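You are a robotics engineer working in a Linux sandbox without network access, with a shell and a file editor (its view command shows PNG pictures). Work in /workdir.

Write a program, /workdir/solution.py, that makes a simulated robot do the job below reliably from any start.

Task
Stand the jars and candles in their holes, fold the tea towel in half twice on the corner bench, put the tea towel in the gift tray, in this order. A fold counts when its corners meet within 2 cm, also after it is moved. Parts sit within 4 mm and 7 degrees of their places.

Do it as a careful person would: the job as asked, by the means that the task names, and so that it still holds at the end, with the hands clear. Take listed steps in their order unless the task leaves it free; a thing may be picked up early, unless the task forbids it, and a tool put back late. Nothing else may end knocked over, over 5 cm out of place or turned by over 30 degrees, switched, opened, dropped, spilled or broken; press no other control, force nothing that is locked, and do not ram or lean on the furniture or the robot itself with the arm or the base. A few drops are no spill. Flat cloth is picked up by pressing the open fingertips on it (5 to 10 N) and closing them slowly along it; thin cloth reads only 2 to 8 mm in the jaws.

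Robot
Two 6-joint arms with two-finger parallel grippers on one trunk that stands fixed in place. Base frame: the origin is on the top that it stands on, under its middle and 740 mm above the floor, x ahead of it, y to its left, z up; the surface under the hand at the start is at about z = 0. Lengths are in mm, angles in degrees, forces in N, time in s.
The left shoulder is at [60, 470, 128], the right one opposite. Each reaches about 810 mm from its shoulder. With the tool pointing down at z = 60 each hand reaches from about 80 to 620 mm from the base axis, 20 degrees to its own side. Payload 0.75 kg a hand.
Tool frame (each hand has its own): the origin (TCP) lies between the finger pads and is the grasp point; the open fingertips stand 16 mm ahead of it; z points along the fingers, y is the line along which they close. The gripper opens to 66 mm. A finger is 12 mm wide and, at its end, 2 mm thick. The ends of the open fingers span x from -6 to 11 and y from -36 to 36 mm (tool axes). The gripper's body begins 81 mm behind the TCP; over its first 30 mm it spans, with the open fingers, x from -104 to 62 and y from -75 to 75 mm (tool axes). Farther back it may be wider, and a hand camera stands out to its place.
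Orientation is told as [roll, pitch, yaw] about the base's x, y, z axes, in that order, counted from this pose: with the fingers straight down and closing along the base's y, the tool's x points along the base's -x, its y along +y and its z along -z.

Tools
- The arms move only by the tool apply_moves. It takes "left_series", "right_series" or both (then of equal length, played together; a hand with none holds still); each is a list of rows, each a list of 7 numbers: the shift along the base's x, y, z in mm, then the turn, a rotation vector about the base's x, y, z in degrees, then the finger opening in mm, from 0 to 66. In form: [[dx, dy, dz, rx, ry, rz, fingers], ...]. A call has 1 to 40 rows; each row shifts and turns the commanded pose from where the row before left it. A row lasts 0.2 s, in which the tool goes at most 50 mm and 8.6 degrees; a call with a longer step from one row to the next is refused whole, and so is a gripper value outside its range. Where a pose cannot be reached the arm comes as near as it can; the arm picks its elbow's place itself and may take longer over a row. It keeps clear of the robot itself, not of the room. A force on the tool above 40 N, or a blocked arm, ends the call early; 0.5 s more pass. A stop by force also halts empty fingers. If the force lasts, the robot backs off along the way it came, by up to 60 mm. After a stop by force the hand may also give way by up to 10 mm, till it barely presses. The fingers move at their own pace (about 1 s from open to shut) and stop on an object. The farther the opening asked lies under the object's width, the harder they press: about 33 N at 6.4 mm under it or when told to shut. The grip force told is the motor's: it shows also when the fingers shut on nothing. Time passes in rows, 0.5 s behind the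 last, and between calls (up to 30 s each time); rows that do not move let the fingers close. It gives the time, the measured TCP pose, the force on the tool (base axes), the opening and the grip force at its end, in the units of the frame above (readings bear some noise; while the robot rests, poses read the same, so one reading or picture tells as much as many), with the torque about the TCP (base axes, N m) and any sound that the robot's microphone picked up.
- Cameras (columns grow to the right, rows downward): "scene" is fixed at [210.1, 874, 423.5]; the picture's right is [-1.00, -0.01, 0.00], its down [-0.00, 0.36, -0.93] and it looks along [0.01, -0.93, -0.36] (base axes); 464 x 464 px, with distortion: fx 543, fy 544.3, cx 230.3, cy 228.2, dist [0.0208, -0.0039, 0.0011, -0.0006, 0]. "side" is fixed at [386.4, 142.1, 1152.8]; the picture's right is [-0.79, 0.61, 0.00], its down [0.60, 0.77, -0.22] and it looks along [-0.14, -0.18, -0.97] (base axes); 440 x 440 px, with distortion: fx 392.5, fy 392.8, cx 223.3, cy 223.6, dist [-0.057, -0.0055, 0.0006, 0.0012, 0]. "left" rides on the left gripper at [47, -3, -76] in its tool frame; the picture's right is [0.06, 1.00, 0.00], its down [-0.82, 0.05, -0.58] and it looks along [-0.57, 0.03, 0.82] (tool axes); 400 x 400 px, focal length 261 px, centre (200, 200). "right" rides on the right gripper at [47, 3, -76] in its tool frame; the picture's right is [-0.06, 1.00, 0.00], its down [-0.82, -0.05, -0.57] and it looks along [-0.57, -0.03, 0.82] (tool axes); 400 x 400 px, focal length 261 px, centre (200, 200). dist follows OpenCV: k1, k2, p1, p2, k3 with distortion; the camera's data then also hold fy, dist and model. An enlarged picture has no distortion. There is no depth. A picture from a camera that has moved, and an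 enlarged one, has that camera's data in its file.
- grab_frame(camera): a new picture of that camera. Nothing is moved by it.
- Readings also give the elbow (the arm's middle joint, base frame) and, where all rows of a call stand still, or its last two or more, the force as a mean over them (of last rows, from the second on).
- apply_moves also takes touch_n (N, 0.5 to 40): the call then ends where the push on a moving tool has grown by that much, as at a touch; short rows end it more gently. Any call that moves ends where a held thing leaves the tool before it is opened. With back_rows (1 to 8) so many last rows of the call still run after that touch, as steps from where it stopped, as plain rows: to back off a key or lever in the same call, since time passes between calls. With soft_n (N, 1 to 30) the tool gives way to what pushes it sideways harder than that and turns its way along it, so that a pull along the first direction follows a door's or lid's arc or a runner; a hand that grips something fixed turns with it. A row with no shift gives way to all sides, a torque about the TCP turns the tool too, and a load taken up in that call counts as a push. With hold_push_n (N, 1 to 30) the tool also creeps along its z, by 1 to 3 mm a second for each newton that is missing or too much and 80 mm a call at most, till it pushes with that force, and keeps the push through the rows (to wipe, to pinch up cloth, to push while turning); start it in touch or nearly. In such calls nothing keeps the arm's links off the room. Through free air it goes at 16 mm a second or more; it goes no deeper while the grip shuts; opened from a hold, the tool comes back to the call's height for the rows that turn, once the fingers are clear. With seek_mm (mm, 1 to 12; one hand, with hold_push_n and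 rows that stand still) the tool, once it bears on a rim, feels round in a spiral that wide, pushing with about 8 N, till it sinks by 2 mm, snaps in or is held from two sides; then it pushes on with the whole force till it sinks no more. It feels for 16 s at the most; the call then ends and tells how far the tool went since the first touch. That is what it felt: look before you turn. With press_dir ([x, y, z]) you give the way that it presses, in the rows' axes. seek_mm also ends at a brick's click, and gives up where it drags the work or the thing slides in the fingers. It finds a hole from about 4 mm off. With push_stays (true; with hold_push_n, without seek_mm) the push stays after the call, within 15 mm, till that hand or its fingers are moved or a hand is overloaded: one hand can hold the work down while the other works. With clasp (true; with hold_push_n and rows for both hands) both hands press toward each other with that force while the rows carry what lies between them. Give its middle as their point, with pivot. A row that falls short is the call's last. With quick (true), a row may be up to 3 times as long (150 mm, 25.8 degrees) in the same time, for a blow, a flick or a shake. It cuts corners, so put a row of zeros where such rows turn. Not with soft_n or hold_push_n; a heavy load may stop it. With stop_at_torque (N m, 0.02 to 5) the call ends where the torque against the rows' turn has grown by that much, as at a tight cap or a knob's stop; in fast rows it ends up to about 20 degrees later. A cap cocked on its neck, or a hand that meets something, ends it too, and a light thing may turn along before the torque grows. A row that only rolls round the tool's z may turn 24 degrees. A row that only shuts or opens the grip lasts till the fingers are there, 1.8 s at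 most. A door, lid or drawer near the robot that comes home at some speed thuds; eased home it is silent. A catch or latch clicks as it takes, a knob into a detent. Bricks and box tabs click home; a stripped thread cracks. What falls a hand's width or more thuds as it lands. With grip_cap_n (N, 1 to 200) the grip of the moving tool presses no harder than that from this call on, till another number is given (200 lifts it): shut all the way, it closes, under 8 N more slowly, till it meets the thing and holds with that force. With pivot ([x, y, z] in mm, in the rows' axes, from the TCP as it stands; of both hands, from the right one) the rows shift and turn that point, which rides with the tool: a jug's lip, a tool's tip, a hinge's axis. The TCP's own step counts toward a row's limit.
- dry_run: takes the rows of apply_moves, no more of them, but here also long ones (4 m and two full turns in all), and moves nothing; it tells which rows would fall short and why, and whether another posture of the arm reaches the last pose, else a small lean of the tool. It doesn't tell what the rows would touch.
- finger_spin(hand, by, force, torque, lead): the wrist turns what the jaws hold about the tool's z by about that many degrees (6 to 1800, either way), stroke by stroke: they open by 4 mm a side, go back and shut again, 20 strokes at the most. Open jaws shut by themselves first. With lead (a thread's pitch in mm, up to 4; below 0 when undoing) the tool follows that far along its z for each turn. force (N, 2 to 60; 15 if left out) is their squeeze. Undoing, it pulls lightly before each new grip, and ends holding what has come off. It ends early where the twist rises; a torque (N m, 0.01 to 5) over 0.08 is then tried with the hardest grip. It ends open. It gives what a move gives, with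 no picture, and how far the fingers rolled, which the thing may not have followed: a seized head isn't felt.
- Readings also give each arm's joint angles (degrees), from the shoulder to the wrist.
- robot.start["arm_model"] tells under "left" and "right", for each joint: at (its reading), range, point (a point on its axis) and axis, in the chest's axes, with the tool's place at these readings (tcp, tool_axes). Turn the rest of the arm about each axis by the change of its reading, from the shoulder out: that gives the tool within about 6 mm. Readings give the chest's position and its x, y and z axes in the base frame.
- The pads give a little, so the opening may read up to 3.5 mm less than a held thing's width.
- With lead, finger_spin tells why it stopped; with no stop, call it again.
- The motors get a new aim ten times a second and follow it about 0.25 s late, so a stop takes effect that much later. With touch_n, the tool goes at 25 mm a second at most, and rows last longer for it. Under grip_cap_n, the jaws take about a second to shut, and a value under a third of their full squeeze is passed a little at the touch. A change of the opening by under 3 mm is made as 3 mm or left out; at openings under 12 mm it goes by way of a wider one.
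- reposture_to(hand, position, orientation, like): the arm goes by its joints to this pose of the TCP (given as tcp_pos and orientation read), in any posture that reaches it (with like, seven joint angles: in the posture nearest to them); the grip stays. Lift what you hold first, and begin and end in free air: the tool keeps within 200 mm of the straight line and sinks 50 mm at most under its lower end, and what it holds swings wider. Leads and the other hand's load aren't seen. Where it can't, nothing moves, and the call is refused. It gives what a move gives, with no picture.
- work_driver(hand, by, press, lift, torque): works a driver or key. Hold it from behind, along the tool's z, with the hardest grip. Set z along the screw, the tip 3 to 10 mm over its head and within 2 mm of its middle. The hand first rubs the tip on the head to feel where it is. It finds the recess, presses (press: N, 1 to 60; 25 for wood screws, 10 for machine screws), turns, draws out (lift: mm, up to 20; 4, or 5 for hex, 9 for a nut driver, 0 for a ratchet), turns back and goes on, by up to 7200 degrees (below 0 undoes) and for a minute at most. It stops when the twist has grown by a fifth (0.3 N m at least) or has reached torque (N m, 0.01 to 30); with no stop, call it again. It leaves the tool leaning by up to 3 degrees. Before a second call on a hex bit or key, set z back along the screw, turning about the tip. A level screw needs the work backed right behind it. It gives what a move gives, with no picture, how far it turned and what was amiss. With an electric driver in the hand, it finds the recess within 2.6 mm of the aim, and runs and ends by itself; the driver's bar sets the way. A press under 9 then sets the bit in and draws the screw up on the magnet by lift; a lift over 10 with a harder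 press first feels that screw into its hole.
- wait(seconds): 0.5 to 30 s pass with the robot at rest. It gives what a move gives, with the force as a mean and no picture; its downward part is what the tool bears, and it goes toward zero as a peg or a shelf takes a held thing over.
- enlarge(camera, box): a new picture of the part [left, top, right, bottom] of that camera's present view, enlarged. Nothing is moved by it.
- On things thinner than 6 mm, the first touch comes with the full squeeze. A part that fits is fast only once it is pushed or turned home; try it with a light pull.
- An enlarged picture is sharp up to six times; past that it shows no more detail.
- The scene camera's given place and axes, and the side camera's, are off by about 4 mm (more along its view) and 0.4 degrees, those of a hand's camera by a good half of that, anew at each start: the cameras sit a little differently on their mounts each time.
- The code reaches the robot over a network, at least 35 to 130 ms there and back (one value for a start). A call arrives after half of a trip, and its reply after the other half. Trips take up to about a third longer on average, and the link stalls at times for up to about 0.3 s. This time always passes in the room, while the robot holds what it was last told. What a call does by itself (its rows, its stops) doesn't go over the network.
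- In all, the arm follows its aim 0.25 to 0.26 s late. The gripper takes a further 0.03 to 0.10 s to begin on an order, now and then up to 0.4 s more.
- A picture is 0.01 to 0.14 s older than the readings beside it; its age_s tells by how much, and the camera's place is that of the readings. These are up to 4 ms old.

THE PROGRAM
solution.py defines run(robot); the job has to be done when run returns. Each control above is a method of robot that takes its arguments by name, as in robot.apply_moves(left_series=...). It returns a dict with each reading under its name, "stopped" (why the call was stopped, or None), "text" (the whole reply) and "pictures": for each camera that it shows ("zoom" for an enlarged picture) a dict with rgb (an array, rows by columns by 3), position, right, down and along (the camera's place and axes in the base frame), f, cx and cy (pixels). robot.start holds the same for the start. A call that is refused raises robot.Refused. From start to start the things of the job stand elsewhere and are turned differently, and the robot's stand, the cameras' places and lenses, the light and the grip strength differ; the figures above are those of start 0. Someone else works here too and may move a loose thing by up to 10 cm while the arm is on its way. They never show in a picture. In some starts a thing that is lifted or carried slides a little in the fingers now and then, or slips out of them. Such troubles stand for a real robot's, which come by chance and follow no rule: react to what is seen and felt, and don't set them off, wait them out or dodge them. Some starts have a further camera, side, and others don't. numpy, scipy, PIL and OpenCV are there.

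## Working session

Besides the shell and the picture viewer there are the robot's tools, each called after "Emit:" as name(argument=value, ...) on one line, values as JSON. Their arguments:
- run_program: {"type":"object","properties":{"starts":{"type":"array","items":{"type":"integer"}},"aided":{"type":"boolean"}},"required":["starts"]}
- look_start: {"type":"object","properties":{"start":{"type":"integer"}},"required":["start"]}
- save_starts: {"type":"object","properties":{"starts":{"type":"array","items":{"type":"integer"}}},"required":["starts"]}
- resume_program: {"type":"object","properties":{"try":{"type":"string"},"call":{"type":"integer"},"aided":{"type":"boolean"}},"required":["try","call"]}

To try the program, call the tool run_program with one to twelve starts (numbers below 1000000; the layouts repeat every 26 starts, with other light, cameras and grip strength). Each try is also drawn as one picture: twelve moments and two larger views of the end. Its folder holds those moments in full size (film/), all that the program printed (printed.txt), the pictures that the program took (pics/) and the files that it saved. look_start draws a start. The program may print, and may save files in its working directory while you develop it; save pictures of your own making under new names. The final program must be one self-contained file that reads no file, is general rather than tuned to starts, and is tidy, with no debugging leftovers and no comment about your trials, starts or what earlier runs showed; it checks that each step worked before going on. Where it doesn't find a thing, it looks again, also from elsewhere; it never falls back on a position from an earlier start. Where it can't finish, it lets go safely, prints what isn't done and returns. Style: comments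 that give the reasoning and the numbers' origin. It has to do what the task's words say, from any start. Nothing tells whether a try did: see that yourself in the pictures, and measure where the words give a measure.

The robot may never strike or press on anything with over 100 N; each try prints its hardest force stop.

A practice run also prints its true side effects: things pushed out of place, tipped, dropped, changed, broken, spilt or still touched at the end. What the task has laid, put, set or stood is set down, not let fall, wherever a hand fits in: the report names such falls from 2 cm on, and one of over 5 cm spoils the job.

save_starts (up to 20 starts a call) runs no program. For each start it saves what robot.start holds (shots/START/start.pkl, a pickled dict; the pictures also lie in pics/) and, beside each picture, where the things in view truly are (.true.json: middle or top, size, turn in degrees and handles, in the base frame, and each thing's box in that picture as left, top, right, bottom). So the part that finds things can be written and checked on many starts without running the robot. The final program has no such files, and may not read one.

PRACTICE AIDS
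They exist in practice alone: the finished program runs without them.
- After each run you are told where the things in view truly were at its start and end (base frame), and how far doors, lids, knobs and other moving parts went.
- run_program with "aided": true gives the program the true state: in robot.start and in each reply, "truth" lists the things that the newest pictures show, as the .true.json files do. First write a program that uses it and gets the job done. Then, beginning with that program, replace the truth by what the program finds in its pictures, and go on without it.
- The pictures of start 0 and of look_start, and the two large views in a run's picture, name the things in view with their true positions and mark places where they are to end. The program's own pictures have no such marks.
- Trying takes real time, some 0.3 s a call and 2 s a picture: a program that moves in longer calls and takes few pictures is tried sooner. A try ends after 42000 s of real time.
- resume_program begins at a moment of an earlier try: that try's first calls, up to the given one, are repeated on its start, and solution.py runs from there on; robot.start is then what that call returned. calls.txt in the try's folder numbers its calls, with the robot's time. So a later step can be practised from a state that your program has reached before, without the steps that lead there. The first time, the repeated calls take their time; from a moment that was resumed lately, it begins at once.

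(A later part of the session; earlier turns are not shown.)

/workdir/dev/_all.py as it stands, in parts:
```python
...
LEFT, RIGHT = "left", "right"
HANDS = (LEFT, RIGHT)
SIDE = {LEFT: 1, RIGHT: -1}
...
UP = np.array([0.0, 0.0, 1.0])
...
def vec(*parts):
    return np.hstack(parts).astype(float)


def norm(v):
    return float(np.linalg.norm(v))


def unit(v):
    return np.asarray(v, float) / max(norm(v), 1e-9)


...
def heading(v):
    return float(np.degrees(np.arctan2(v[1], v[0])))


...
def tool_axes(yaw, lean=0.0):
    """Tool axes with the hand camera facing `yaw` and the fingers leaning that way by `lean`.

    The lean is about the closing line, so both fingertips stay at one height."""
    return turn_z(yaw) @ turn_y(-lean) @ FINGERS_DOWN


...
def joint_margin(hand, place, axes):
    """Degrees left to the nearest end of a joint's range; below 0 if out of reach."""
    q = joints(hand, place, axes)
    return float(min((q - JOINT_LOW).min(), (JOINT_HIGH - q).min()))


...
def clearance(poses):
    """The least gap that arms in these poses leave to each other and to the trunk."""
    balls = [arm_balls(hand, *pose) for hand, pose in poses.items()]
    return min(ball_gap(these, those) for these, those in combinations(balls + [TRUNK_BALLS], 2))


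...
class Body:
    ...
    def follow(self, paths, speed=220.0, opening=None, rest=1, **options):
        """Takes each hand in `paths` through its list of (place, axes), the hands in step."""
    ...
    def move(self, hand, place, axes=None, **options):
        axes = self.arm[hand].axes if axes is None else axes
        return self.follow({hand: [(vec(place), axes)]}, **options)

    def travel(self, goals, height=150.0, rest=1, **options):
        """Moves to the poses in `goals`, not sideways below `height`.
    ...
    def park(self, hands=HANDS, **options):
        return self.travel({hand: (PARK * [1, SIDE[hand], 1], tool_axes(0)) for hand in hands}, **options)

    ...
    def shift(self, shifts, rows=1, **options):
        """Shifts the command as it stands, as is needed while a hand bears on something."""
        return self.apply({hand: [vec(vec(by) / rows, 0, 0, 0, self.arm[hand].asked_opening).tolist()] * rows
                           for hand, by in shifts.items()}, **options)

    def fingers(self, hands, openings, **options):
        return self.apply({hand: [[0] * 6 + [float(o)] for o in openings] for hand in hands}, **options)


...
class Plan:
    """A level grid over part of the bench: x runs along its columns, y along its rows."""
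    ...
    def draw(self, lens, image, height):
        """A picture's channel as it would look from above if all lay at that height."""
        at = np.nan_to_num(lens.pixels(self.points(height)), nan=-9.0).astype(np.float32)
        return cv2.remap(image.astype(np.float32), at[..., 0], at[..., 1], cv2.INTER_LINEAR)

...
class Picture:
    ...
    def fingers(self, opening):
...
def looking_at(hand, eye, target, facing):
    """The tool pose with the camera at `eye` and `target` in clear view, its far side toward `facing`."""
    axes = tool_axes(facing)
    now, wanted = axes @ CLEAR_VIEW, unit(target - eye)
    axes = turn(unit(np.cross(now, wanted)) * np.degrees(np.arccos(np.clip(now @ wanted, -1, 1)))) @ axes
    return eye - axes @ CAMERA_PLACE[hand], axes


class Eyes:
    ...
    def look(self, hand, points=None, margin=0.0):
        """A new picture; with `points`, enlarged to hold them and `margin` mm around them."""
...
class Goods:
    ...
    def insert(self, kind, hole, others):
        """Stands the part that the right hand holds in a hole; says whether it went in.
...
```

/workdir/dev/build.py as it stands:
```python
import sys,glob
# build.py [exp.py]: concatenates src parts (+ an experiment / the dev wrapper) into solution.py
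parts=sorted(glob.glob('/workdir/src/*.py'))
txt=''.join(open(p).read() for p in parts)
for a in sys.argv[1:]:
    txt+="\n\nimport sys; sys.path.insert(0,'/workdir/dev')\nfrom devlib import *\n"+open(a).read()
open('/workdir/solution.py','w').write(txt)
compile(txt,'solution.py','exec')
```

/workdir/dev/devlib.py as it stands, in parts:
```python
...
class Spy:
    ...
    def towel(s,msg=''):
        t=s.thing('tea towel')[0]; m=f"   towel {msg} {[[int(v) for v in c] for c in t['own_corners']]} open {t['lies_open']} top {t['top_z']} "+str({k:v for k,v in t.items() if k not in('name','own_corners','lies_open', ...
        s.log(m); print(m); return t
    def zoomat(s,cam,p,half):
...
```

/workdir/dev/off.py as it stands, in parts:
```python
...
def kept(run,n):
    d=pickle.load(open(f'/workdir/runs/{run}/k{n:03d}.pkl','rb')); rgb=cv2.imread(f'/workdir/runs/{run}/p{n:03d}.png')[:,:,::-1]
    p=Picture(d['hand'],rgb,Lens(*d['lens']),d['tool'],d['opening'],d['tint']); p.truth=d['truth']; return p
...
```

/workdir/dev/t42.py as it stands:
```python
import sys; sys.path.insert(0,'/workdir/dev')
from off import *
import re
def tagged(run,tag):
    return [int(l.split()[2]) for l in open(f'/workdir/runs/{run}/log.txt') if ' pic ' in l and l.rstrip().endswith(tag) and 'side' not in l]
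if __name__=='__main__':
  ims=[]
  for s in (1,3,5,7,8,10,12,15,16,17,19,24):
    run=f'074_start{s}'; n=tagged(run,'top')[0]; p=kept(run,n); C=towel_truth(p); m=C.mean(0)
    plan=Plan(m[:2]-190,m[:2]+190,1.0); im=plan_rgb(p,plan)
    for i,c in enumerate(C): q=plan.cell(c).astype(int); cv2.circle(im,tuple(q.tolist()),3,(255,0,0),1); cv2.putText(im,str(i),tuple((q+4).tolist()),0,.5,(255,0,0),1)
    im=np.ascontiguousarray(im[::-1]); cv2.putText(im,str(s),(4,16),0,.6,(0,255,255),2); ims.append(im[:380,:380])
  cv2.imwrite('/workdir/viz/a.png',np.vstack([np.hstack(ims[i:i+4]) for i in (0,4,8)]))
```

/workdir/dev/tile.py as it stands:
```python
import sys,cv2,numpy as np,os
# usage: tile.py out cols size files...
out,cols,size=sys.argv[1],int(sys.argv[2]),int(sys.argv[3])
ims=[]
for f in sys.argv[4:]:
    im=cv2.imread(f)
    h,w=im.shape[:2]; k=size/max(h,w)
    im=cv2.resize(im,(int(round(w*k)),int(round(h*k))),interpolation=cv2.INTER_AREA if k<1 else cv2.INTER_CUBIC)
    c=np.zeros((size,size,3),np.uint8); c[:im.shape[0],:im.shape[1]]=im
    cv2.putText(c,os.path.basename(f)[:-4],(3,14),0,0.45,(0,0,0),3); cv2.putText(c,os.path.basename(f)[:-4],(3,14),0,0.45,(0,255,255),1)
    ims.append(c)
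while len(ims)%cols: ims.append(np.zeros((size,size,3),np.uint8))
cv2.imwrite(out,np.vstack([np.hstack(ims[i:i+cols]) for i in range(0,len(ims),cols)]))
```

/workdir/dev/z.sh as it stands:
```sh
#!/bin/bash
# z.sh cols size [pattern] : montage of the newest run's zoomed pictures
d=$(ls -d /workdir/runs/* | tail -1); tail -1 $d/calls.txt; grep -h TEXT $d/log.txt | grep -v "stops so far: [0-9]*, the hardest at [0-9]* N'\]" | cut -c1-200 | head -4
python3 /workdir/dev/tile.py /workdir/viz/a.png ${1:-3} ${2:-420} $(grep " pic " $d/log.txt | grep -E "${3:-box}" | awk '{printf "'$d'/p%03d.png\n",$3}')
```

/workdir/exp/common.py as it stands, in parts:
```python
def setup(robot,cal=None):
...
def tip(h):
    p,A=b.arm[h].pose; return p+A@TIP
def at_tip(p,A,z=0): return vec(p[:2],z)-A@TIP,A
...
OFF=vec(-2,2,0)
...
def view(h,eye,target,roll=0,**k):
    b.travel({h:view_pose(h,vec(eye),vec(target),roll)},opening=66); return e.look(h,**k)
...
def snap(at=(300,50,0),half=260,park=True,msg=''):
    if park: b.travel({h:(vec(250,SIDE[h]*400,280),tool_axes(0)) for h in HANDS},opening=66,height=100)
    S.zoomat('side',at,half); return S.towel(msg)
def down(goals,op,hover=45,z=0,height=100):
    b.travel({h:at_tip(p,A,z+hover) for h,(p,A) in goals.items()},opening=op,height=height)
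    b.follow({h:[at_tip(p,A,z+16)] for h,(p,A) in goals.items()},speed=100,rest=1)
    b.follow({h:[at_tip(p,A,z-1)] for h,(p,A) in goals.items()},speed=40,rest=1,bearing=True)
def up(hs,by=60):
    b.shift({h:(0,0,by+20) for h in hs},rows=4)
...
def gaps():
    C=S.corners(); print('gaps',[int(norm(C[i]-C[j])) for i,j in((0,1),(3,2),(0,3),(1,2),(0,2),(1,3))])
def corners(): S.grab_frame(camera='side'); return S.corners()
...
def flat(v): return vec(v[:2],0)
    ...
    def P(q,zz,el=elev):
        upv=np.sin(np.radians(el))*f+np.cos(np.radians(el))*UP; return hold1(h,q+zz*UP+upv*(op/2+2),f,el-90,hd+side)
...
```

View /workdir/viz/a.png

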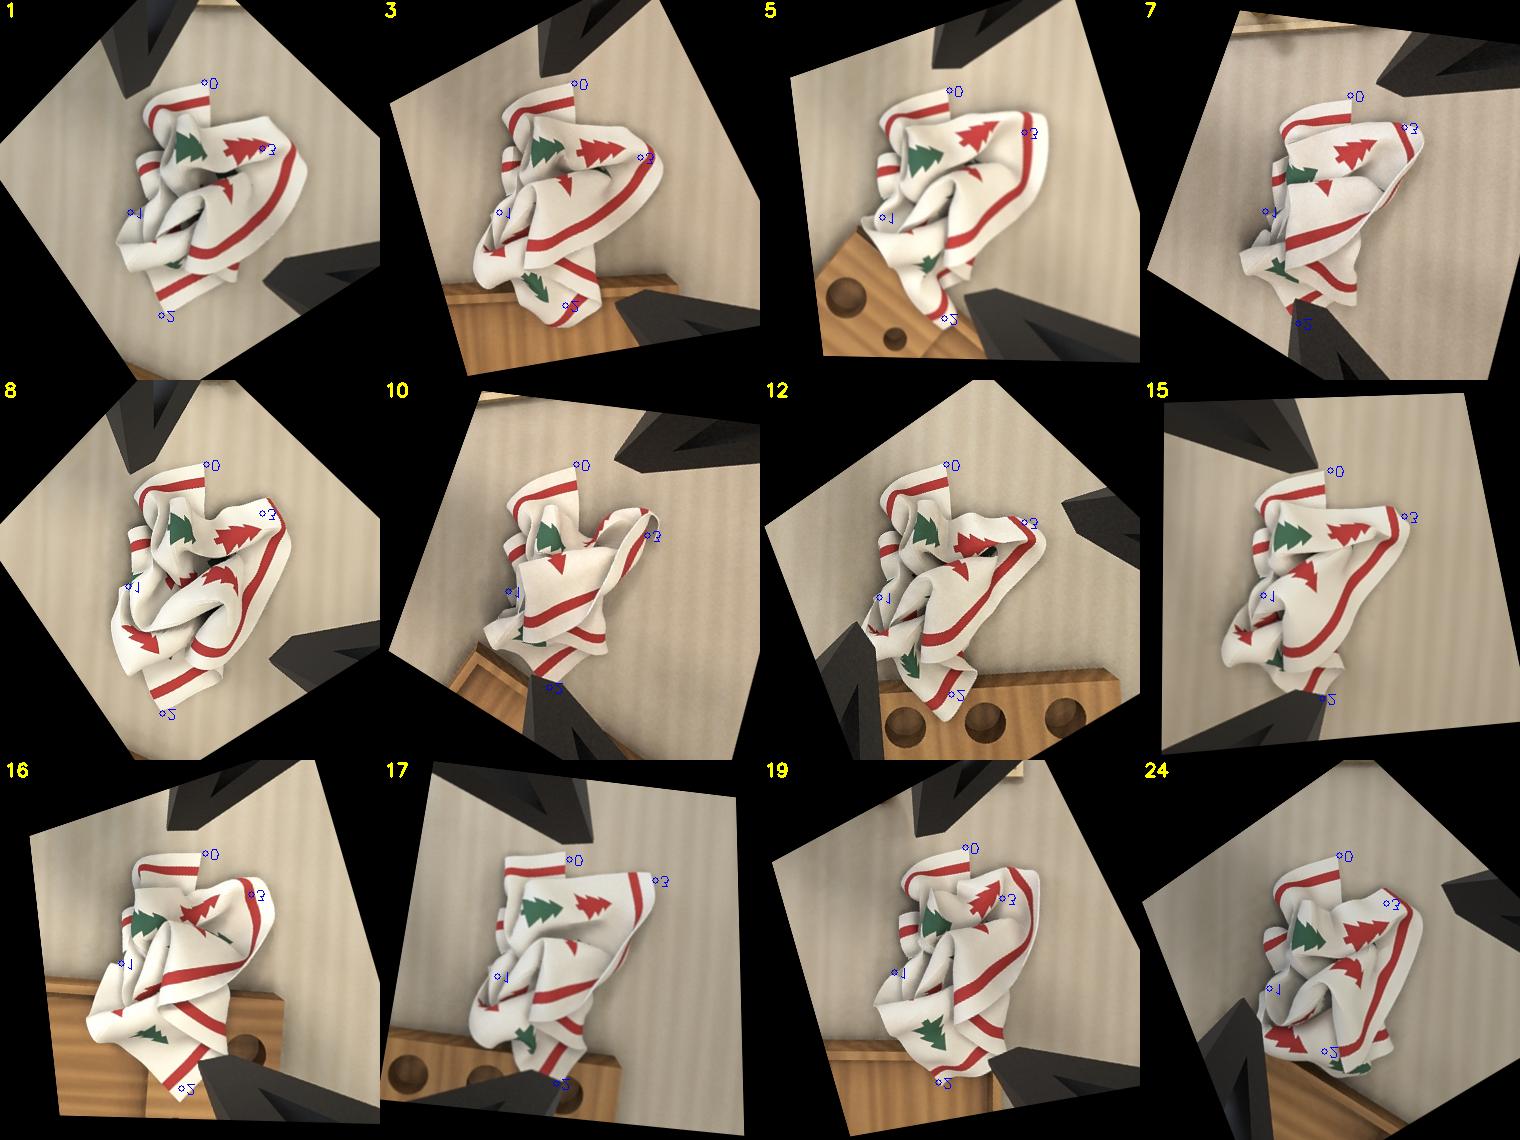

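```bash
cd /workdir; cat > dev/t43.py <<'E'
import sys; sys.path.insert(0,'/workdir/dev')
from t42 import *
ims=[]
for s in (1,7,10,15,17,24):
    run=f'074_start{s}'; ps=[kept(run,n) for n in tagged(run,'both')]
    plan=Plan((40,-300),(640,400),2.4); row=[]
    for f in (lambda p:p.rgb[:,:,::-1],lambda p:np.dstack([128+600*p.warmth]*3),lambda p:np.dstack([p.rgb[...,2]]*3)):
        o=np.zeros(plan.shape+(3,))
        for p in ps:
            v=plan.draw(p.lens,p.free,2)>.99; side=(SIDE[p.hand]*(plan.xy[...,1]-30)>0)|(o.sum(2)==0)
            o[v&side]=plan.draw(p.lens,f(p),2)[v&side]
        row.append(np.clip(o,0,255).astype(np.uint8)[::-1])
    ims.append(np.vstack(row)); print(s,[p.tint for p in ps])
cv2.imwrite('/workdir/viz/a.png',np.hstack(ims))
E
python3 dev/t43.py
```

```text
1 [array([0.06, 0.13]), array([0.12, 0.17])]
7 [array([0.08, 0.11]), array([0.06, 0.12])]
10 [array([0.1 , 0.15]), array([0.15, 0.18])]
15 [array([0.07, 0.14]), array([0.12, 0.17])]
17 [array([0.06, 0.12]), array([0.06, 0.13])]
24 [array([0.05, 0.11]), array([0.07, 0.14])]
```

View /workdir/viz/a.png

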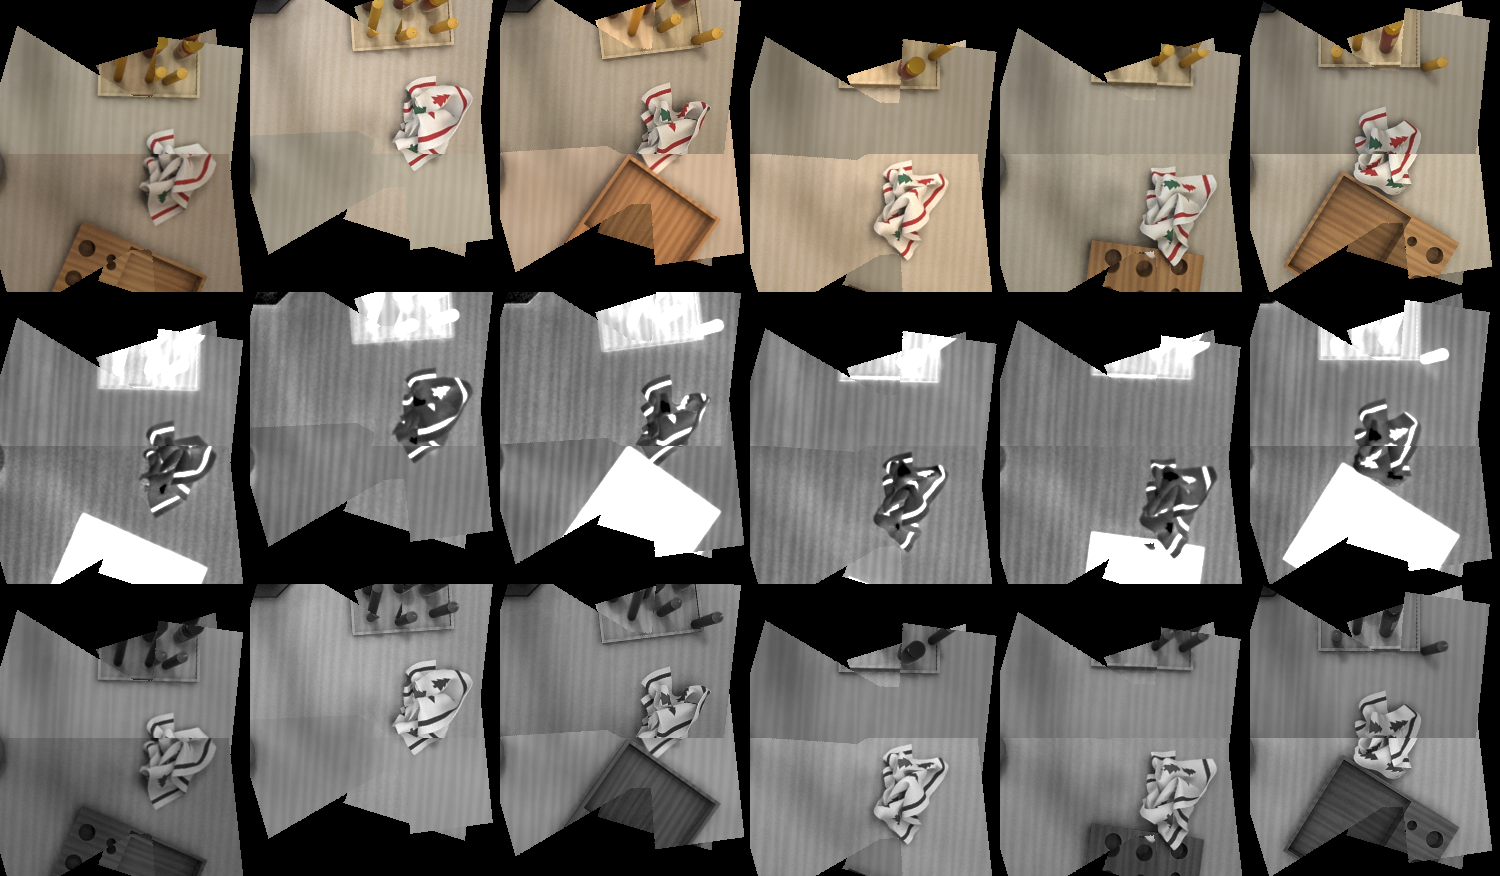

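```bash
cd /workdir; for r in 063 069 070 073; do echo $r; cat runs/${r}_start2/printed.txt | cut -c1-170 | tail -12; done; python3 dev/tile.py viz/a.png 4 380 $(for r in 069 070; do grep " pic " runs/${r}_start2/log.txt | grep box | awk '{printf "runs/'$r'_start2/p%03d.png\n",$3}'; done | sed -n '2,7p;12,13p')
```

```text
063
[[187. 161.   3.]
 [191. 155.   1.]
 [455. 113.   4.]
 [452. 122.   1.]] [ 1.  -0.1  0. ] [ 0.1  1.  -0. ]
clear -9 clear -9 clear -9 sweep [(9.6, array([205.6, 141.2,   1.7])), (7.0, array([177.1, -22. ,   4.8]))] None
clear -9 clear -9    towel  [[281, 142, 95], [184, 103, 1], [450, 116, 5], [443, 129, 1]] open 0.4 top 97.0 
clear -9    towel  [[325, 134, 109], [206, 70, 1], [450, 116, 5], [443, 129, 1]] open 0.35 top 111.0 
clear -9    towel  [[369, 127, 98], [230, 56, 1], [450, 116, 5], [443, 129, 1]] open 0.31 top 100.0 
clear -9 roll l 27 roll r 24 clear -8    towel  [[438, 117, 24], [274, 64, 1], [450, 117, 5], [443, 129, 1]] open 0.27 top 40.0 
roll l 18 roll r 18 clear -9 clear -9 gaps [199, 15, 24, 187, 12, 184]
   towel  [[462, 120, 7], [274, 55, 1], [450, 119, 5], [442, 132, 1]] open 0.28 top 41.0 
069
gaps [42, 14, 25, 29, 14, 33]
   towel  [[464, 120, 4], [425, 105, 10], [450, 120, 4], [442, 132, 1]] open 0.27 top 30.0 
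070
slide l 1.5 6 40 20 out -6 moved [11. 15. 11. 11.] 
   towel  [[475, 118, 1], [440, 104, 8], [461, 118, 3], [453, 131, 1]] open 0.27 top 32.0 
slide l 1.5 6 32 16 out 83 moved [-1. 10. -0. -1.] 
   towel  [[474, 117, 1], [439, 114, 9], [460, 118, 3], [452, 130, 1]] open 0.27 top 26.0 
slide l 1.5 6 28 16 out -6 moved [3. 9. 1. 2.] 
   towel  [[477, 117, 1], [448, 113, 10], [461, 118, 3], [454, 130, 1]] open 0.27 top 26.0 
gaps [30, 14, 26, 15, 16, 20]
   towel  [[477, 117, 1], [448, 113, 10], [461, 118, 3], [454, 130, 1]] open 0.27 top 26.0 
073
gaps [30, 14, 26, 15, 16, 20]
scoop 4.7 [369.2 -27.3   9. ]
   towel  [[480, 94, 1], [453, 101, 7], [463, 104, 1], [457, 116, 1]] open 0.14 top 169.0 
3.4
   towel  [[328, -221, 49], [291, -206, 46], [309, -243, 31], [303, -241, 29]] open 0.07 top 237.0 
   towel  [[332, -239, 7], [297, -228, 13], [317, -247, 9], [310, -234, 7]] open 0.1 top 174.0 
   towel  [[332, -240, 7], [295, -229, 15], [317, -247, 9], [310, -234, 7]] open 0.21 top 70.0 
gaps [41, 17, 20, 35, 14, 21]
   towel  [[331, -239, 7], [291, -230, 13], [320, -249, 8], [311, -234, 7]] open 0.24 top 42.0 
```

View /workdir/viz/a.png

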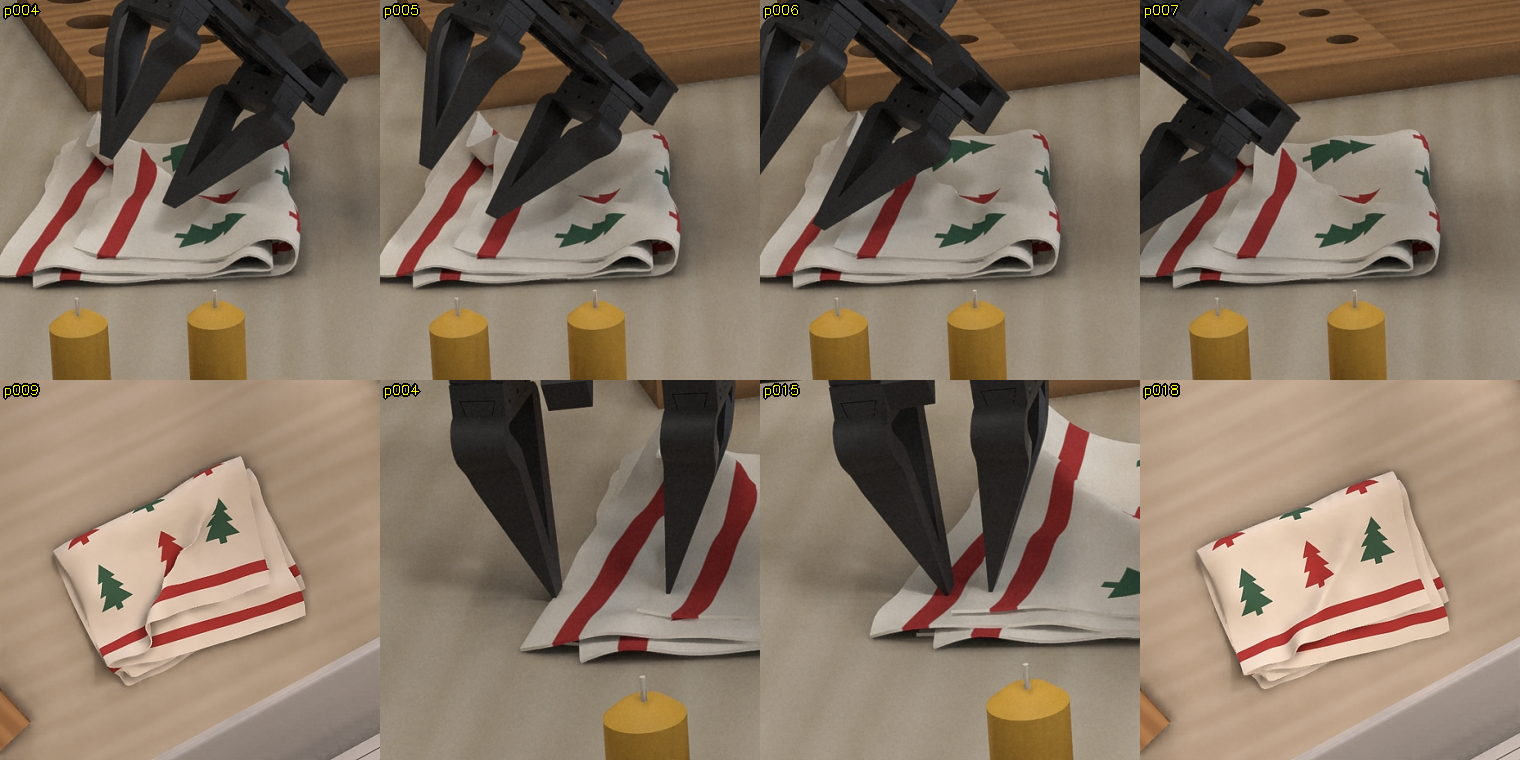

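```bash
cd /workdir; sed -n '227,244p' exp/common.py | cut -c1-260
cat > exp/h1.py <<'E'
def ruck(mid,n,half,by,push=4,op=60):
    a=heading(n); P={LEFT:(mid+half*n,tool_axes(a,10)),RIGHT:(mid-half*n,tool_axes(a,-10))}
    print('clear',clearance({h:at_tip(*P[h]) for h in HANDS}),[joint_margin(h,*at_tip(*P[h])) for h in HANDS])
    b.travel({h:at_tip(P[h][0]+vec(0,SIDE[h]*130,0),P[h][1],100) for h in HANDS},opening=op,height=100); b.follow({h:[at_tip(*P[h],50)] for h in HANDS})
    down(P,op,height=30,z=2); b.fingers(HANDS,[op]*2,hold_push_n=push); s0=norm(tip(LEFT)-tip(RIGHT))
    b.shift({h:-SIDE[h]*by/2*n for h in HANDS},rows=5,hold_push_n=push); print('ruck',s0-norm(tip(LEFT)-tip(RIGHT))); S.zoomat('scene',mid+90*np.cross(UP,n),150); up(HANDS,40)
    b.follow({h:[(b.arm[h].place+vec(0,SIDE[h]*150,60),b.arm[h].axes)] for h in HANDS})
def run(robot):
    setup(robot,'010_start2')
    C=corners(); near,far=flat(C[0]+C[1])/2,flat(C[3]+C[2])/2; n=unit(far-near); d=np.cross(UP,n); mid=(near+far)/2-95*d-OFF
    ruck(mid,n,105,30); S.zoomat('scene',mid+90*d,150); snap(mid,190); gaps()
E
python3 dev/build.py exp/common.py exp/h1.py
```

```text
def hold1(h,p,trav,roll,yaw,lean=0):
    for dr in sorted(range(-60,61,3),key=abs):
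        A=turn((roll+dr)*np.cross(UP,trav))@tool_axes(yaw,lean); out=(vec(p)-A@TIP,A)
        if joint_margin(h,*out)>2: break
    if dr: print('roll',roll+dr,end=' ')
    return out
def sweep1(h,edge,into,op=40,ins=22,push=6,dz=1.5,z=1):
    mid=flat(edge)-OFF+into*(ins-op/2); r=-np.degrees(dz/op); yaw=max((heading(into)+90,heading(into)-90),key=lambda y:joint_margin(h,mid,tool_axes(y))-.01*abs(wrap(y-heading(mid-SHOULDER[h]))))
    b.travel({h:hold1(h,mid+60*UP,into,r,yaw)},opening=op,height=100); b.follow({h:[hold1(h,mid+18*UP,into,r,yaw)]},speed=100); b.follow({h:[hold1(h,mid+z*UP,into,r,yaw)]},speed=40,bearing=True)
    b.fingers([h],[op]*3,hold_push_n=push); ops=[op]+list(range(op-4,11,-4))+[0]
    st=b.apply({h:[vec(into*(o0-o)/2,0,0,0,o).tolist() for o0,o in zip(ops,ops[1:])]},hold_push_n=push)
    if st: b.fingers([h],[0,0])
    print('sweep',b.arm[h].opening,tip(h),st and st[:20]); return yaw
def spade(head,elev,spin):
    # fingers point toward `head`, down by elev; spin 0: tool x level, to the left of head
    f=toward(head); z=np.cos(np.radians(elev))*f-np.sin(np.radians(elev))*UP; x=np.cross(UP,f); return turn(z*spin)@np.c_[x,np.cross(z,x),z]
def flap(p0,p1,d,along=19,depth=8,op=44,over=0,z=None):
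    h=LEFT; n0=np.cross(d,UP); hd=heading(-d); A=spade(hd,45,0); low=vec(TIP[0],-np.sign(A[2,1])*(op/2+2),16)
```

Emit:
resume_program(try="056_start2", call=197, aided=true)

```text
start 2: the program ran to its end; ended at 285 s after 16 calls; force stops 0; side effects: none; picture: runs/075_start2/film.png
truly, at the start (base frame, mm): gift tray middle [317.0, -305.0, 12.0], turned -74.0 degrees; jam jar middle [256.0, 394.0, 33.0], turned -90.0 degrees; jam jar middle [330.0, 394.0, 33.0], turned -90.0 degrees; jam jar middle [404.0, 394.0, 33.0], turned -90.0 degrees; beeswax candle middle [256.0, 326.0, 41.0], turned -90.0 degrees; beeswax candle middle [352.0, 326.0, 41.0], turned -94.0 degrees; beeswax candle middle [404.0, 326.0, 41.0], turned -90.0 degrees; tea towel middle [339.0, 25.0, 21.0], its own corners [[338.0, 142.0, 2.0], [279.0, 7.0, 2.0], [370.0, -80.0, 1.0], [404.0, 107.0, 1.0]], 23% lying open; corner bench top [300.0, 28.0, 0.0], turned -90.0 degrees; gift tray top [262.0, -320.0, 6.0], turned -74.0 degrees; plywood goods board middle [330.0, 362.0, 5.0], turned -90.0 degrees
truly, at the end (base frame, mm): gift tray middle [317.0, -305.0, 12.0], turned -74.0 degrees; jam jar middle [256.0, 394.0, 33.0], turned -90.0 degrees; jam jar middle [330.0, 394.0, 33.0], turned -90.0 degrees; jam jar middle [404.0, 394.0, 33.0], turned -90.0 degrees; beeswax candle middle [256.0, 326.0, 41.0], turned -90.0 degrees; beeswax candle middle [352.0, 326.0, 41.0], turned -94.0 degrees; beeswax candle middle [404.0, 326.0, 41.0], turned -90.0 degrees; tea towel middle [307.0, 54.0, 3.0], its own corners [[177.0, 160.0, 3.0], [182.0, 155.0, 1.0], [446.0, 126.0, 4.0], [444.0, 135.0, 1.0]], 48% lying open; corner bench top [300.0, 28.0, 0.0],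 turned -90.0 degrees; gift tray top [262.0, -320.0, 6.0], turned -74.0 degrees; plywood goods board middle [330.0, 362.0, 5.0], turned -90.0 degrees; green t-shirt middle [379.0, 560.0, 35.0], its own corners (two of the hem, then the upper outer ends) [[281.0, 538.0, 2.0], [371.0, 525.0, 1.0], [450.0, 489.0, 1.0], [344.0, 658.0, 1.0]], the middle of its top edge [476.0, 599.0, 8.0], 22% lying open
clear -12.41741093185771 [21.940911289771996, 19.180907964717463]
ruck 9.657155659668007
   towel  [[177, 160, 3], [182, 155, 1], [446, 126, 4], [444, 135, 1]] open 0.48 top 21.0 
gaps [7, 9, 268, 265, 271, 262]
```

```bash
cd /workdir; dev/z.sh 3 450
```

```text
213 285.1 s enlarge
```

View /workdir/viz/a.png

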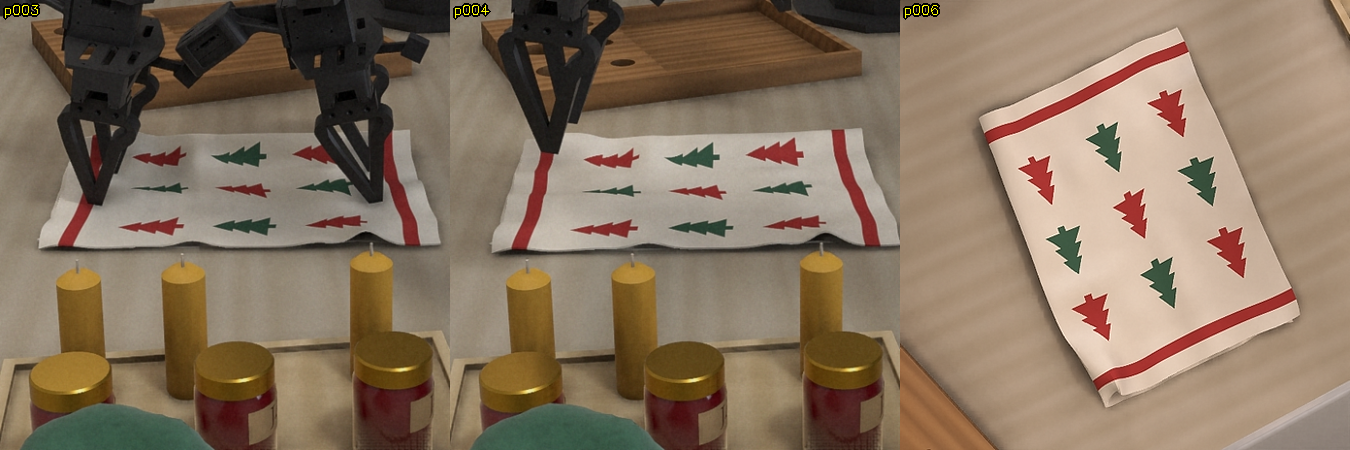

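```bash
cd /workdir; cat > exp/h1.py <<'E'
def ruck(mid,n,half,by,push=4,op=60):
    a=heading(n); P={LEFT:(mid+half*n,tool_axes(a,5)),RIGHT:(mid-half*n,tool_axes(a+180,0))}
    print('clear',clearance({h:at_tip(*P[h]) for h in HANDS}),[joint_margin(h,*at_tip(*P[h])) for h in HANDS])
    b.travel({h:at_tip(P[h][0]+vec(0,SIDE[h]*130,0),P[h][1],100) for h in HANDS},opening=op,height=100); b.follow({h:[at_tip(*P[h],50)] for h in HANDS})
    down(P,op,height=30,z=2); b.fingers(HANDS,[op]*2,hold_push_n=push); s0=norm(tip(LEFT)-tip(RIGHT))
    for k in range(6):
        left=by-(s0-norm(tip(LEFT)-tip(RIGHT))); print('ruck',round(by-left),L.force,R.force)
        if left<4: break
        b.shift({h:-SIDE[h]*left/2*n for h in HANDS},rows=4,hold_push_n=push)
    S.zoomat('scene',mid+90*np.cross(UP,n),150); up(HANDS,40)
    b.follow({h:[(b.arm[h].place+vec(0,SIDE[h]*150,60),b.arm[h].axes)] for h in HANDS})
def run(robot):
    setup(robot,'010_start2')
    C=corners(); near,far=flat(C[0]+C[1])/2,flat(C[3]+C[2])/2; n=unit(far-near); d=np.cross(UP,n); mid=(near+far)/2-95*d-OFF
    ruck(mid,n,100,30); S.zoomat('scene',mid+90*d,150); snap(mid,190); gaps()
E
python3 dev/build.py exp/common.py exp/h1.py
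```

```text
(no output)
```

Emit:
resume_program(try="056_start2", call=197, aided=true)

```text
start 2: the program ran to its end; ended at 292 s after 17 calls; force stops 0; side effects: none; picture: runs/076_start2/film.png
truly, at the start (base frame, mm): gift tray middle [317.0, -305.0, 12.0], turned -74.0 degrees; jam jar middle [256.0, 394.0, 33.0], turned -90.0 degrees; jam jar middle [330.0, 394.0, 33.0], turned -90.0 degrees; jam jar middle [404.0, 394.0, 33.0], turned -90.0 degrees; beeswax candle middle [256.0, 326.0, 41.0], turned -90.0 degrees; beeswax candle middle [352.0, 326.0, 41.0], turned -94.0 degrees; beeswax candle middle [404.0, 326.0, 41.0], turned -90.0 degrees; tea towel middle [339.0, 25.0, 21.0], its own corners [[338.0, 142.0, 2.0], [279.0, 7.0, 2.0], [370.0, -80.0, 1.0], [404.0, 107.0, 1.0]], 23% lying open; corner bench top [300.0, 28.0, 0.0], turned -90.0 degrees; gift tray top [262.0, -320.0, 6.0], turned -74.0 degrees; plywood goods board middle [330.0, 362.0, 5.0], turned -90.0 degrees
truly, at the end (base frame, mm): gift tray middle [317.0, -305.0, 12.0], turned -74.0 degrees; jam jar middle [256.0, 394.0, 33.0], turned -90.0 degrees; jam jar middle [330.0, 394.0, 33.0], turned -90.0 degrees; jam jar middle [404.0, 394.0, 33.0], turned -90.0 degrees; beeswax candle middle [256.0, 326.0, 41.0], turned -90.0 degrees; beeswax candle middle [352.0, 326.0, 41.0], turned -94.0 degrees; beeswax candle middle [404.0, 326.0, 41.0], turned -90.0 degrees; tea towel middle [309.0, 51.0, 5.0], its own corners [[193.0, 159.0, 3.0], [197.0, 154.0, 1.0], [444.0, 120.0, 3.0], [440.0, 128.0, 1.0]], 44% lying open; corner bench top [300.0, 28.0, 0.0], turned -90.0 degrees; gift tray top [262.0, -320.0, 6.0], turned -74.0 degrees; plywood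 goods board middle [330.0, 362.0, 5.0], turned -90.0 degrees; green t-shirt middle [379.0, 560.0, 35.0], its own corners (two of the hem, then the upper outer ends) [[281.0, 538.0, 2.0], [371.0, 525.0, 1.0], [450.0, 489.0, 1.0], [344.0, 658.0, 1.0]], the middle of its top edge [476.0, 599.0, 8.0], 22% lying open
clear 55.399994442140866 [19.694344311563384, 20.975531236668658]
ruck 0 [-0.9  2.1  5. ] [0.6 2.5 4.1]
ruck 17 [ 8.7 -8.4  9.1] [-4.1 -8.   5.1]
ruck 32 [ 8.1 -7.5  8.9] [-4.6 -8.5  5.8]
   towel  [[193, 159, 3], [197, 154, 1], [444, 120, 3], [440, 128, 1]] open 0.44 top 21.0 
gaps [6, 9, 248, 249, 254, 244]
```

```bash
cd /workdir; dev/z.sh 3 450
```

```text
214 292.0 s enlarge
```

View /workdir/viz/a.png

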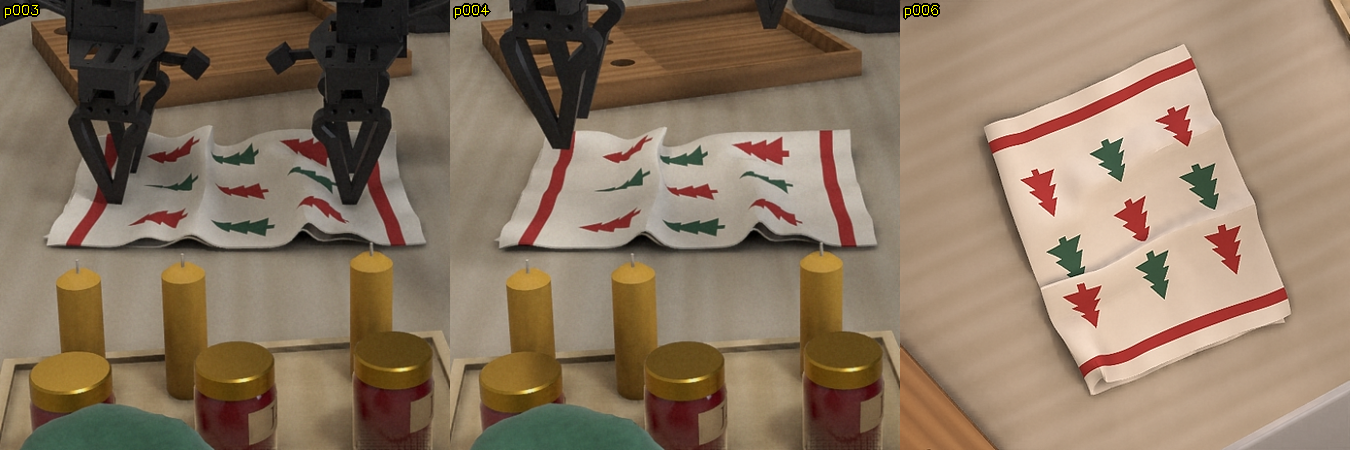

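```bash
cd /workdir; cat > exp/h2.py <<'E'
def tent(h,edge,into,depth=12,op=48,to=16,lean=0,z=None):
    A=tool_axes(heading(into),lean); p=flat(edge)-OFF-(5+5)*into
    down({h:(p,A)},op,height=80); b.fingers([h],[op]*2,hold_push_n=2)
    for k in range(3):
        left=depth-((tip(h)-(flat(edge)-OFF))@into+5)
        if left<2: break
        b.shift({h:left*into},rows=5,hold_push_n=2)
    print('in',depth-left,tip(h)); z(); b.fingers([h],[op]*2,hold_push_n=8)
    b.fingers([h],list(range(op-4,to-1,-4)),hold_push_n=8); z(); b.move(h,b.arm[h].place+45*UP); z()
def run(robot):
    setup(robot,'010_start2')
    C=corners(); near,far=flat(C[1]),flat(C[3]); n=unit(far-near); d=np.cross(UP,n); F=(near+far)/2
    tent(LEFT,F,-d,z=lambda:S.zoomat('scene',F+10*UP,65)); snap(F-90*d,190); gaps()
E
python3 dev/build.py exp/common.py exp/h2.py
```

```text
(no output)
```

Emit:
resume_program(try="056_start2", call=197, aided=true)

```text
start 2: the program ran to its end; ended at 289 s after 17 calls; force stops 0; side effects: none; picture: runs/077_start2/film.png
truly, at the start (base frame, mm): gift tray middle [317.0, -305.0, 12.0], turned -74.0 degrees; jam jar middle [256.0, 394.0, 33.0], turned -90.0 degrees; jam jar middle [330.0, 394.0, 33.0], turned -90.0 degrees; jam jar middle [404.0, 394.0, 33.0], turned -90.0 degrees; beeswax candle middle [256.0, 326.0, 41.0], turned -90.0 degrees; beeswax candle middle [352.0, 326.0, 41.0], turned -94.0 degrees; beeswax candle middle [404.0, 326.0, 41.0], turned -90.0 degrees; tea towel middle [339.0, 25.0, 21.0], its own corners [[338.0, 142.0, 2.0], [279.0, 7.0, 2.0], [370.0, -80.0, 1.0], [404.0, 107.0, 1.0]], 23% lying open; corner bench top [300.0, 28.0, 0.0], turned -90.0 degrees; gift tray top [262.0, -320.0, 6.0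], turned -74.0 degrees; plywood goods board middle [330.0, 362.0, 5.0], turned -90.0 degrees
truly, at the end (base frame, mm): gift tray middle [317.0, -305.0, 12.0], turned -74.0 degrees; jam jar middle [256.0, 394.0, 33.0], turned -90.0 degrees; jam jar middle [330.0, 394.0, 33.0], turned -90.0 degrees; jam jar middle [404.0, 394.0, 33.0], turned -90.0 degrees; beeswax candle middle [256.0, 326.0, 41.0], turned -90.0 degrees; beeswax candle middle [352.0, 326.0, 41.0], turned -94.0 degrees; beeswax candle middle [404.0, 326.0, 41.0], turned -90.0 degrees; tea towel middle [314.0, 47.0, 4.0], its own corners [[198.0, 165.0, 3.0], [201.0, 159.0, 1.0], [453.0, 115.0, 4.0], [448.0, 124.0, 1.0]], 48% lying open; corner bench top [300.0, 28.0, 0.0], turned -90.0 degrees; gift tray top [262.0, -320.0, 6.0], turned -74.0 degrees; plywood goods board middle [330.0, 362.0, 5.0], turned -90.0 degrees; green t-shirt middle [379.0, 560.0, 35.0], its own corners (two of the hem, then the upper outer ends) [[281.0, 538.0, 2.0], [371.0, 525.0, 1.0], [450.0, 489.0, 1.0], [344.0, 658.0, 1.0]], the middle of its top edge [476.0, 599.0, 8.0], 22% lying open
in 12.115414739570577 [320.8 129.7   0.6]
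   towel  [[198, 165, 3], [201, 159, 1], [453, 115, 4], [448, 124, 1]] open 0.48 top 21.0 
gaps [7, 10, 253, 255, 259, 249]
```

```bash
cd /workdir; dev/z.sh 4 380
```

```text
214 289.4 s enlarge
```

View /workdir/viz/a.png

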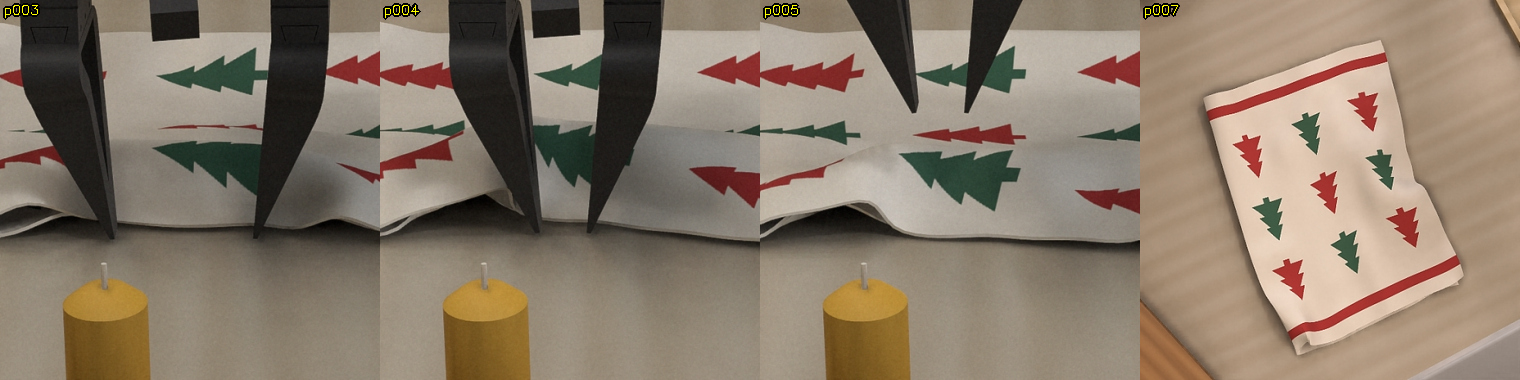

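```bash
cd /workdir; for r in 048 050 052 053; do echo $r; grep towel runs/${r}_start2/printed.txt | tail -1;  tail -1 runs/${r}_start2/printed.txt; tail -1 runs/${r}_start2/calls.txt; done
```

```text
048
   towel  [[382, 214, 2], [383, 200, 1], [385, -76, 5], [395, -61, 1]] open 0.51 top 27.0 
gaps [14, 18, 275, 276, 290, 261]
103 183.3 s enlarge
050
   towel  [[379, 202, 1], [389, 174, 1], [368, -100, 5], [382, -70, 1]] open 0.52 top 22.0 
gaps [29, 33, 272, 274, 302, 244]
129 193.9 s enlarge
052
   towel  [[376, 212, 1], [384, 180, 1], [367, -94, 8], [386, -62, 1]] open 0.52 top 18.0 
   towel  [[376, 212, 1], [384, 180, 1], [367, -94, 8], [386, -62, 1]] open 0.52 top 18.0 
176 245.8 s enlarge
053
   towel  [[407, 158, 4], [397, 157, 1], [362, -113, 2], [369, -114, 1]] open 0.5 top 24.0 
   towel  [[407, 158, 4], [397, 157, 1], [362, -113, 2], [369, -114, 1]] open 0.5 top 24.0 
178 240.1 s enlarge
```

```bash
cd /workdir; cat >> exp/common.py <<'E'
def both_views(x0,y0):
    b.travel({h:looking_at(h,vec(x0-60,y0+SIDE[h]*130,380),vec(x0+60,y0+SIDE[h]*70,0),180-15*SIDE[h]) for h in HANDS},opening=66,height=150)
    return [e.look(h) for h in HANDS]
E
cat > exp/h3.py <<'E'
def run(robot):
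    setup(robot,'010_start2'); C=corners(); S.tag='both'; both_views(310,45); S.tag='zoom'
    for h in HANDS: e.look(h,[vec(310,45+SIDE[h]*70,0)],110)
    S.tag='close'; b.park([RIGHT]); view(LEFT,(250,110,230),(250,110,0),points=[vec(250,120,0)],margin=70); S.towel()
E
python3 dev/build.py exp/common.py exp/h3.py
```

```text
(no output)
```

Emit:
resume_program(try="046_start2", call=87, aided=true)

```text
start 2: the program ran to its end; ended at 169 s after 9 calls; force stops 0; side effects: none; picture: runs/078_start2/film.png
truly, at the start (base frame, mm): gift tray middle [317.0, -305.0, 12.0], turned -74.0 degrees; jam jar middle [256.0, 394.0, 33.0], turned -90.0 degrees; jam jar middle [330.0, 394.0, 33.0], turned -90.0 degrees; jam jar middle [404.0, 394.0, 33.0], turned -90.0 degrees; beeswax candle middle [256.0, 326.0, 41.0], turned -90.0 degrees; beeswax candle middle [352.0, 326.0, 41.0], turned -94.0 degrees; beeswax candle middle [404.0, 326.0, 41.0], turned -90.0 degrees; tea towel middle [339.0, 25.0, 21.0], its own corners [[338.0, 142.0, 2.0], [279.0, 7.0, 2.0], [370.0, -80.0, 1.0], [404.0, 107.0, 1.0]], 23% lying open; corner bench top [300.0, 28.0, 0.0], turned -90.0 degrees; gift tray top [262.0, -320.0, 6.0], turned -74.0 degrees; plywood goods board middle [330.0, 362.0, 5.0], turned -90.0 degrees
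truly, at the end (base frame, mm): gift tray middle [317.0, -305.0, 12.0], turned -74.0 degrees; jam jar middle [256.0, 394.0, 33.0], turned -90.0 degrees; jam jar middle [330.0, 394.0, 33.0], turned -90.0 degrees; jam jar middle [404.0, 394.0, 33.0], turned -90.0 degrees; beeswax candle middle [256.0, 326.0, 41.0], turned -90.0 degrees; beeswax candle middle [352.0, 326.0, 41.0], turned -94.0 degrees; beeswax candle middle [404.0, 326.0, 41.0], turned -90.0 degrees; tea towel middle [363.0, 45.0, 3.0], its own corners [[445.0, 188.0, 1.0], [189.0, 177.0, 1.0], [193.0, -100.0, 1.0], [463.0, -67.0, 3.0]], 73% lying open; corner bench top [300.0, 28.0, 0.0], turned -90.0 degrees; gift tray top [262.0, -320.0, 6.0], turned -74.0 degrees; plywood goods board middle [330.0, 362.0, 5.0], turned -90.0 degrees
   towel  [[445, 188, 1], [189, 177, 1], [193, -100, 1], [463, -67, 3]] open 0.73 top 22.0
```

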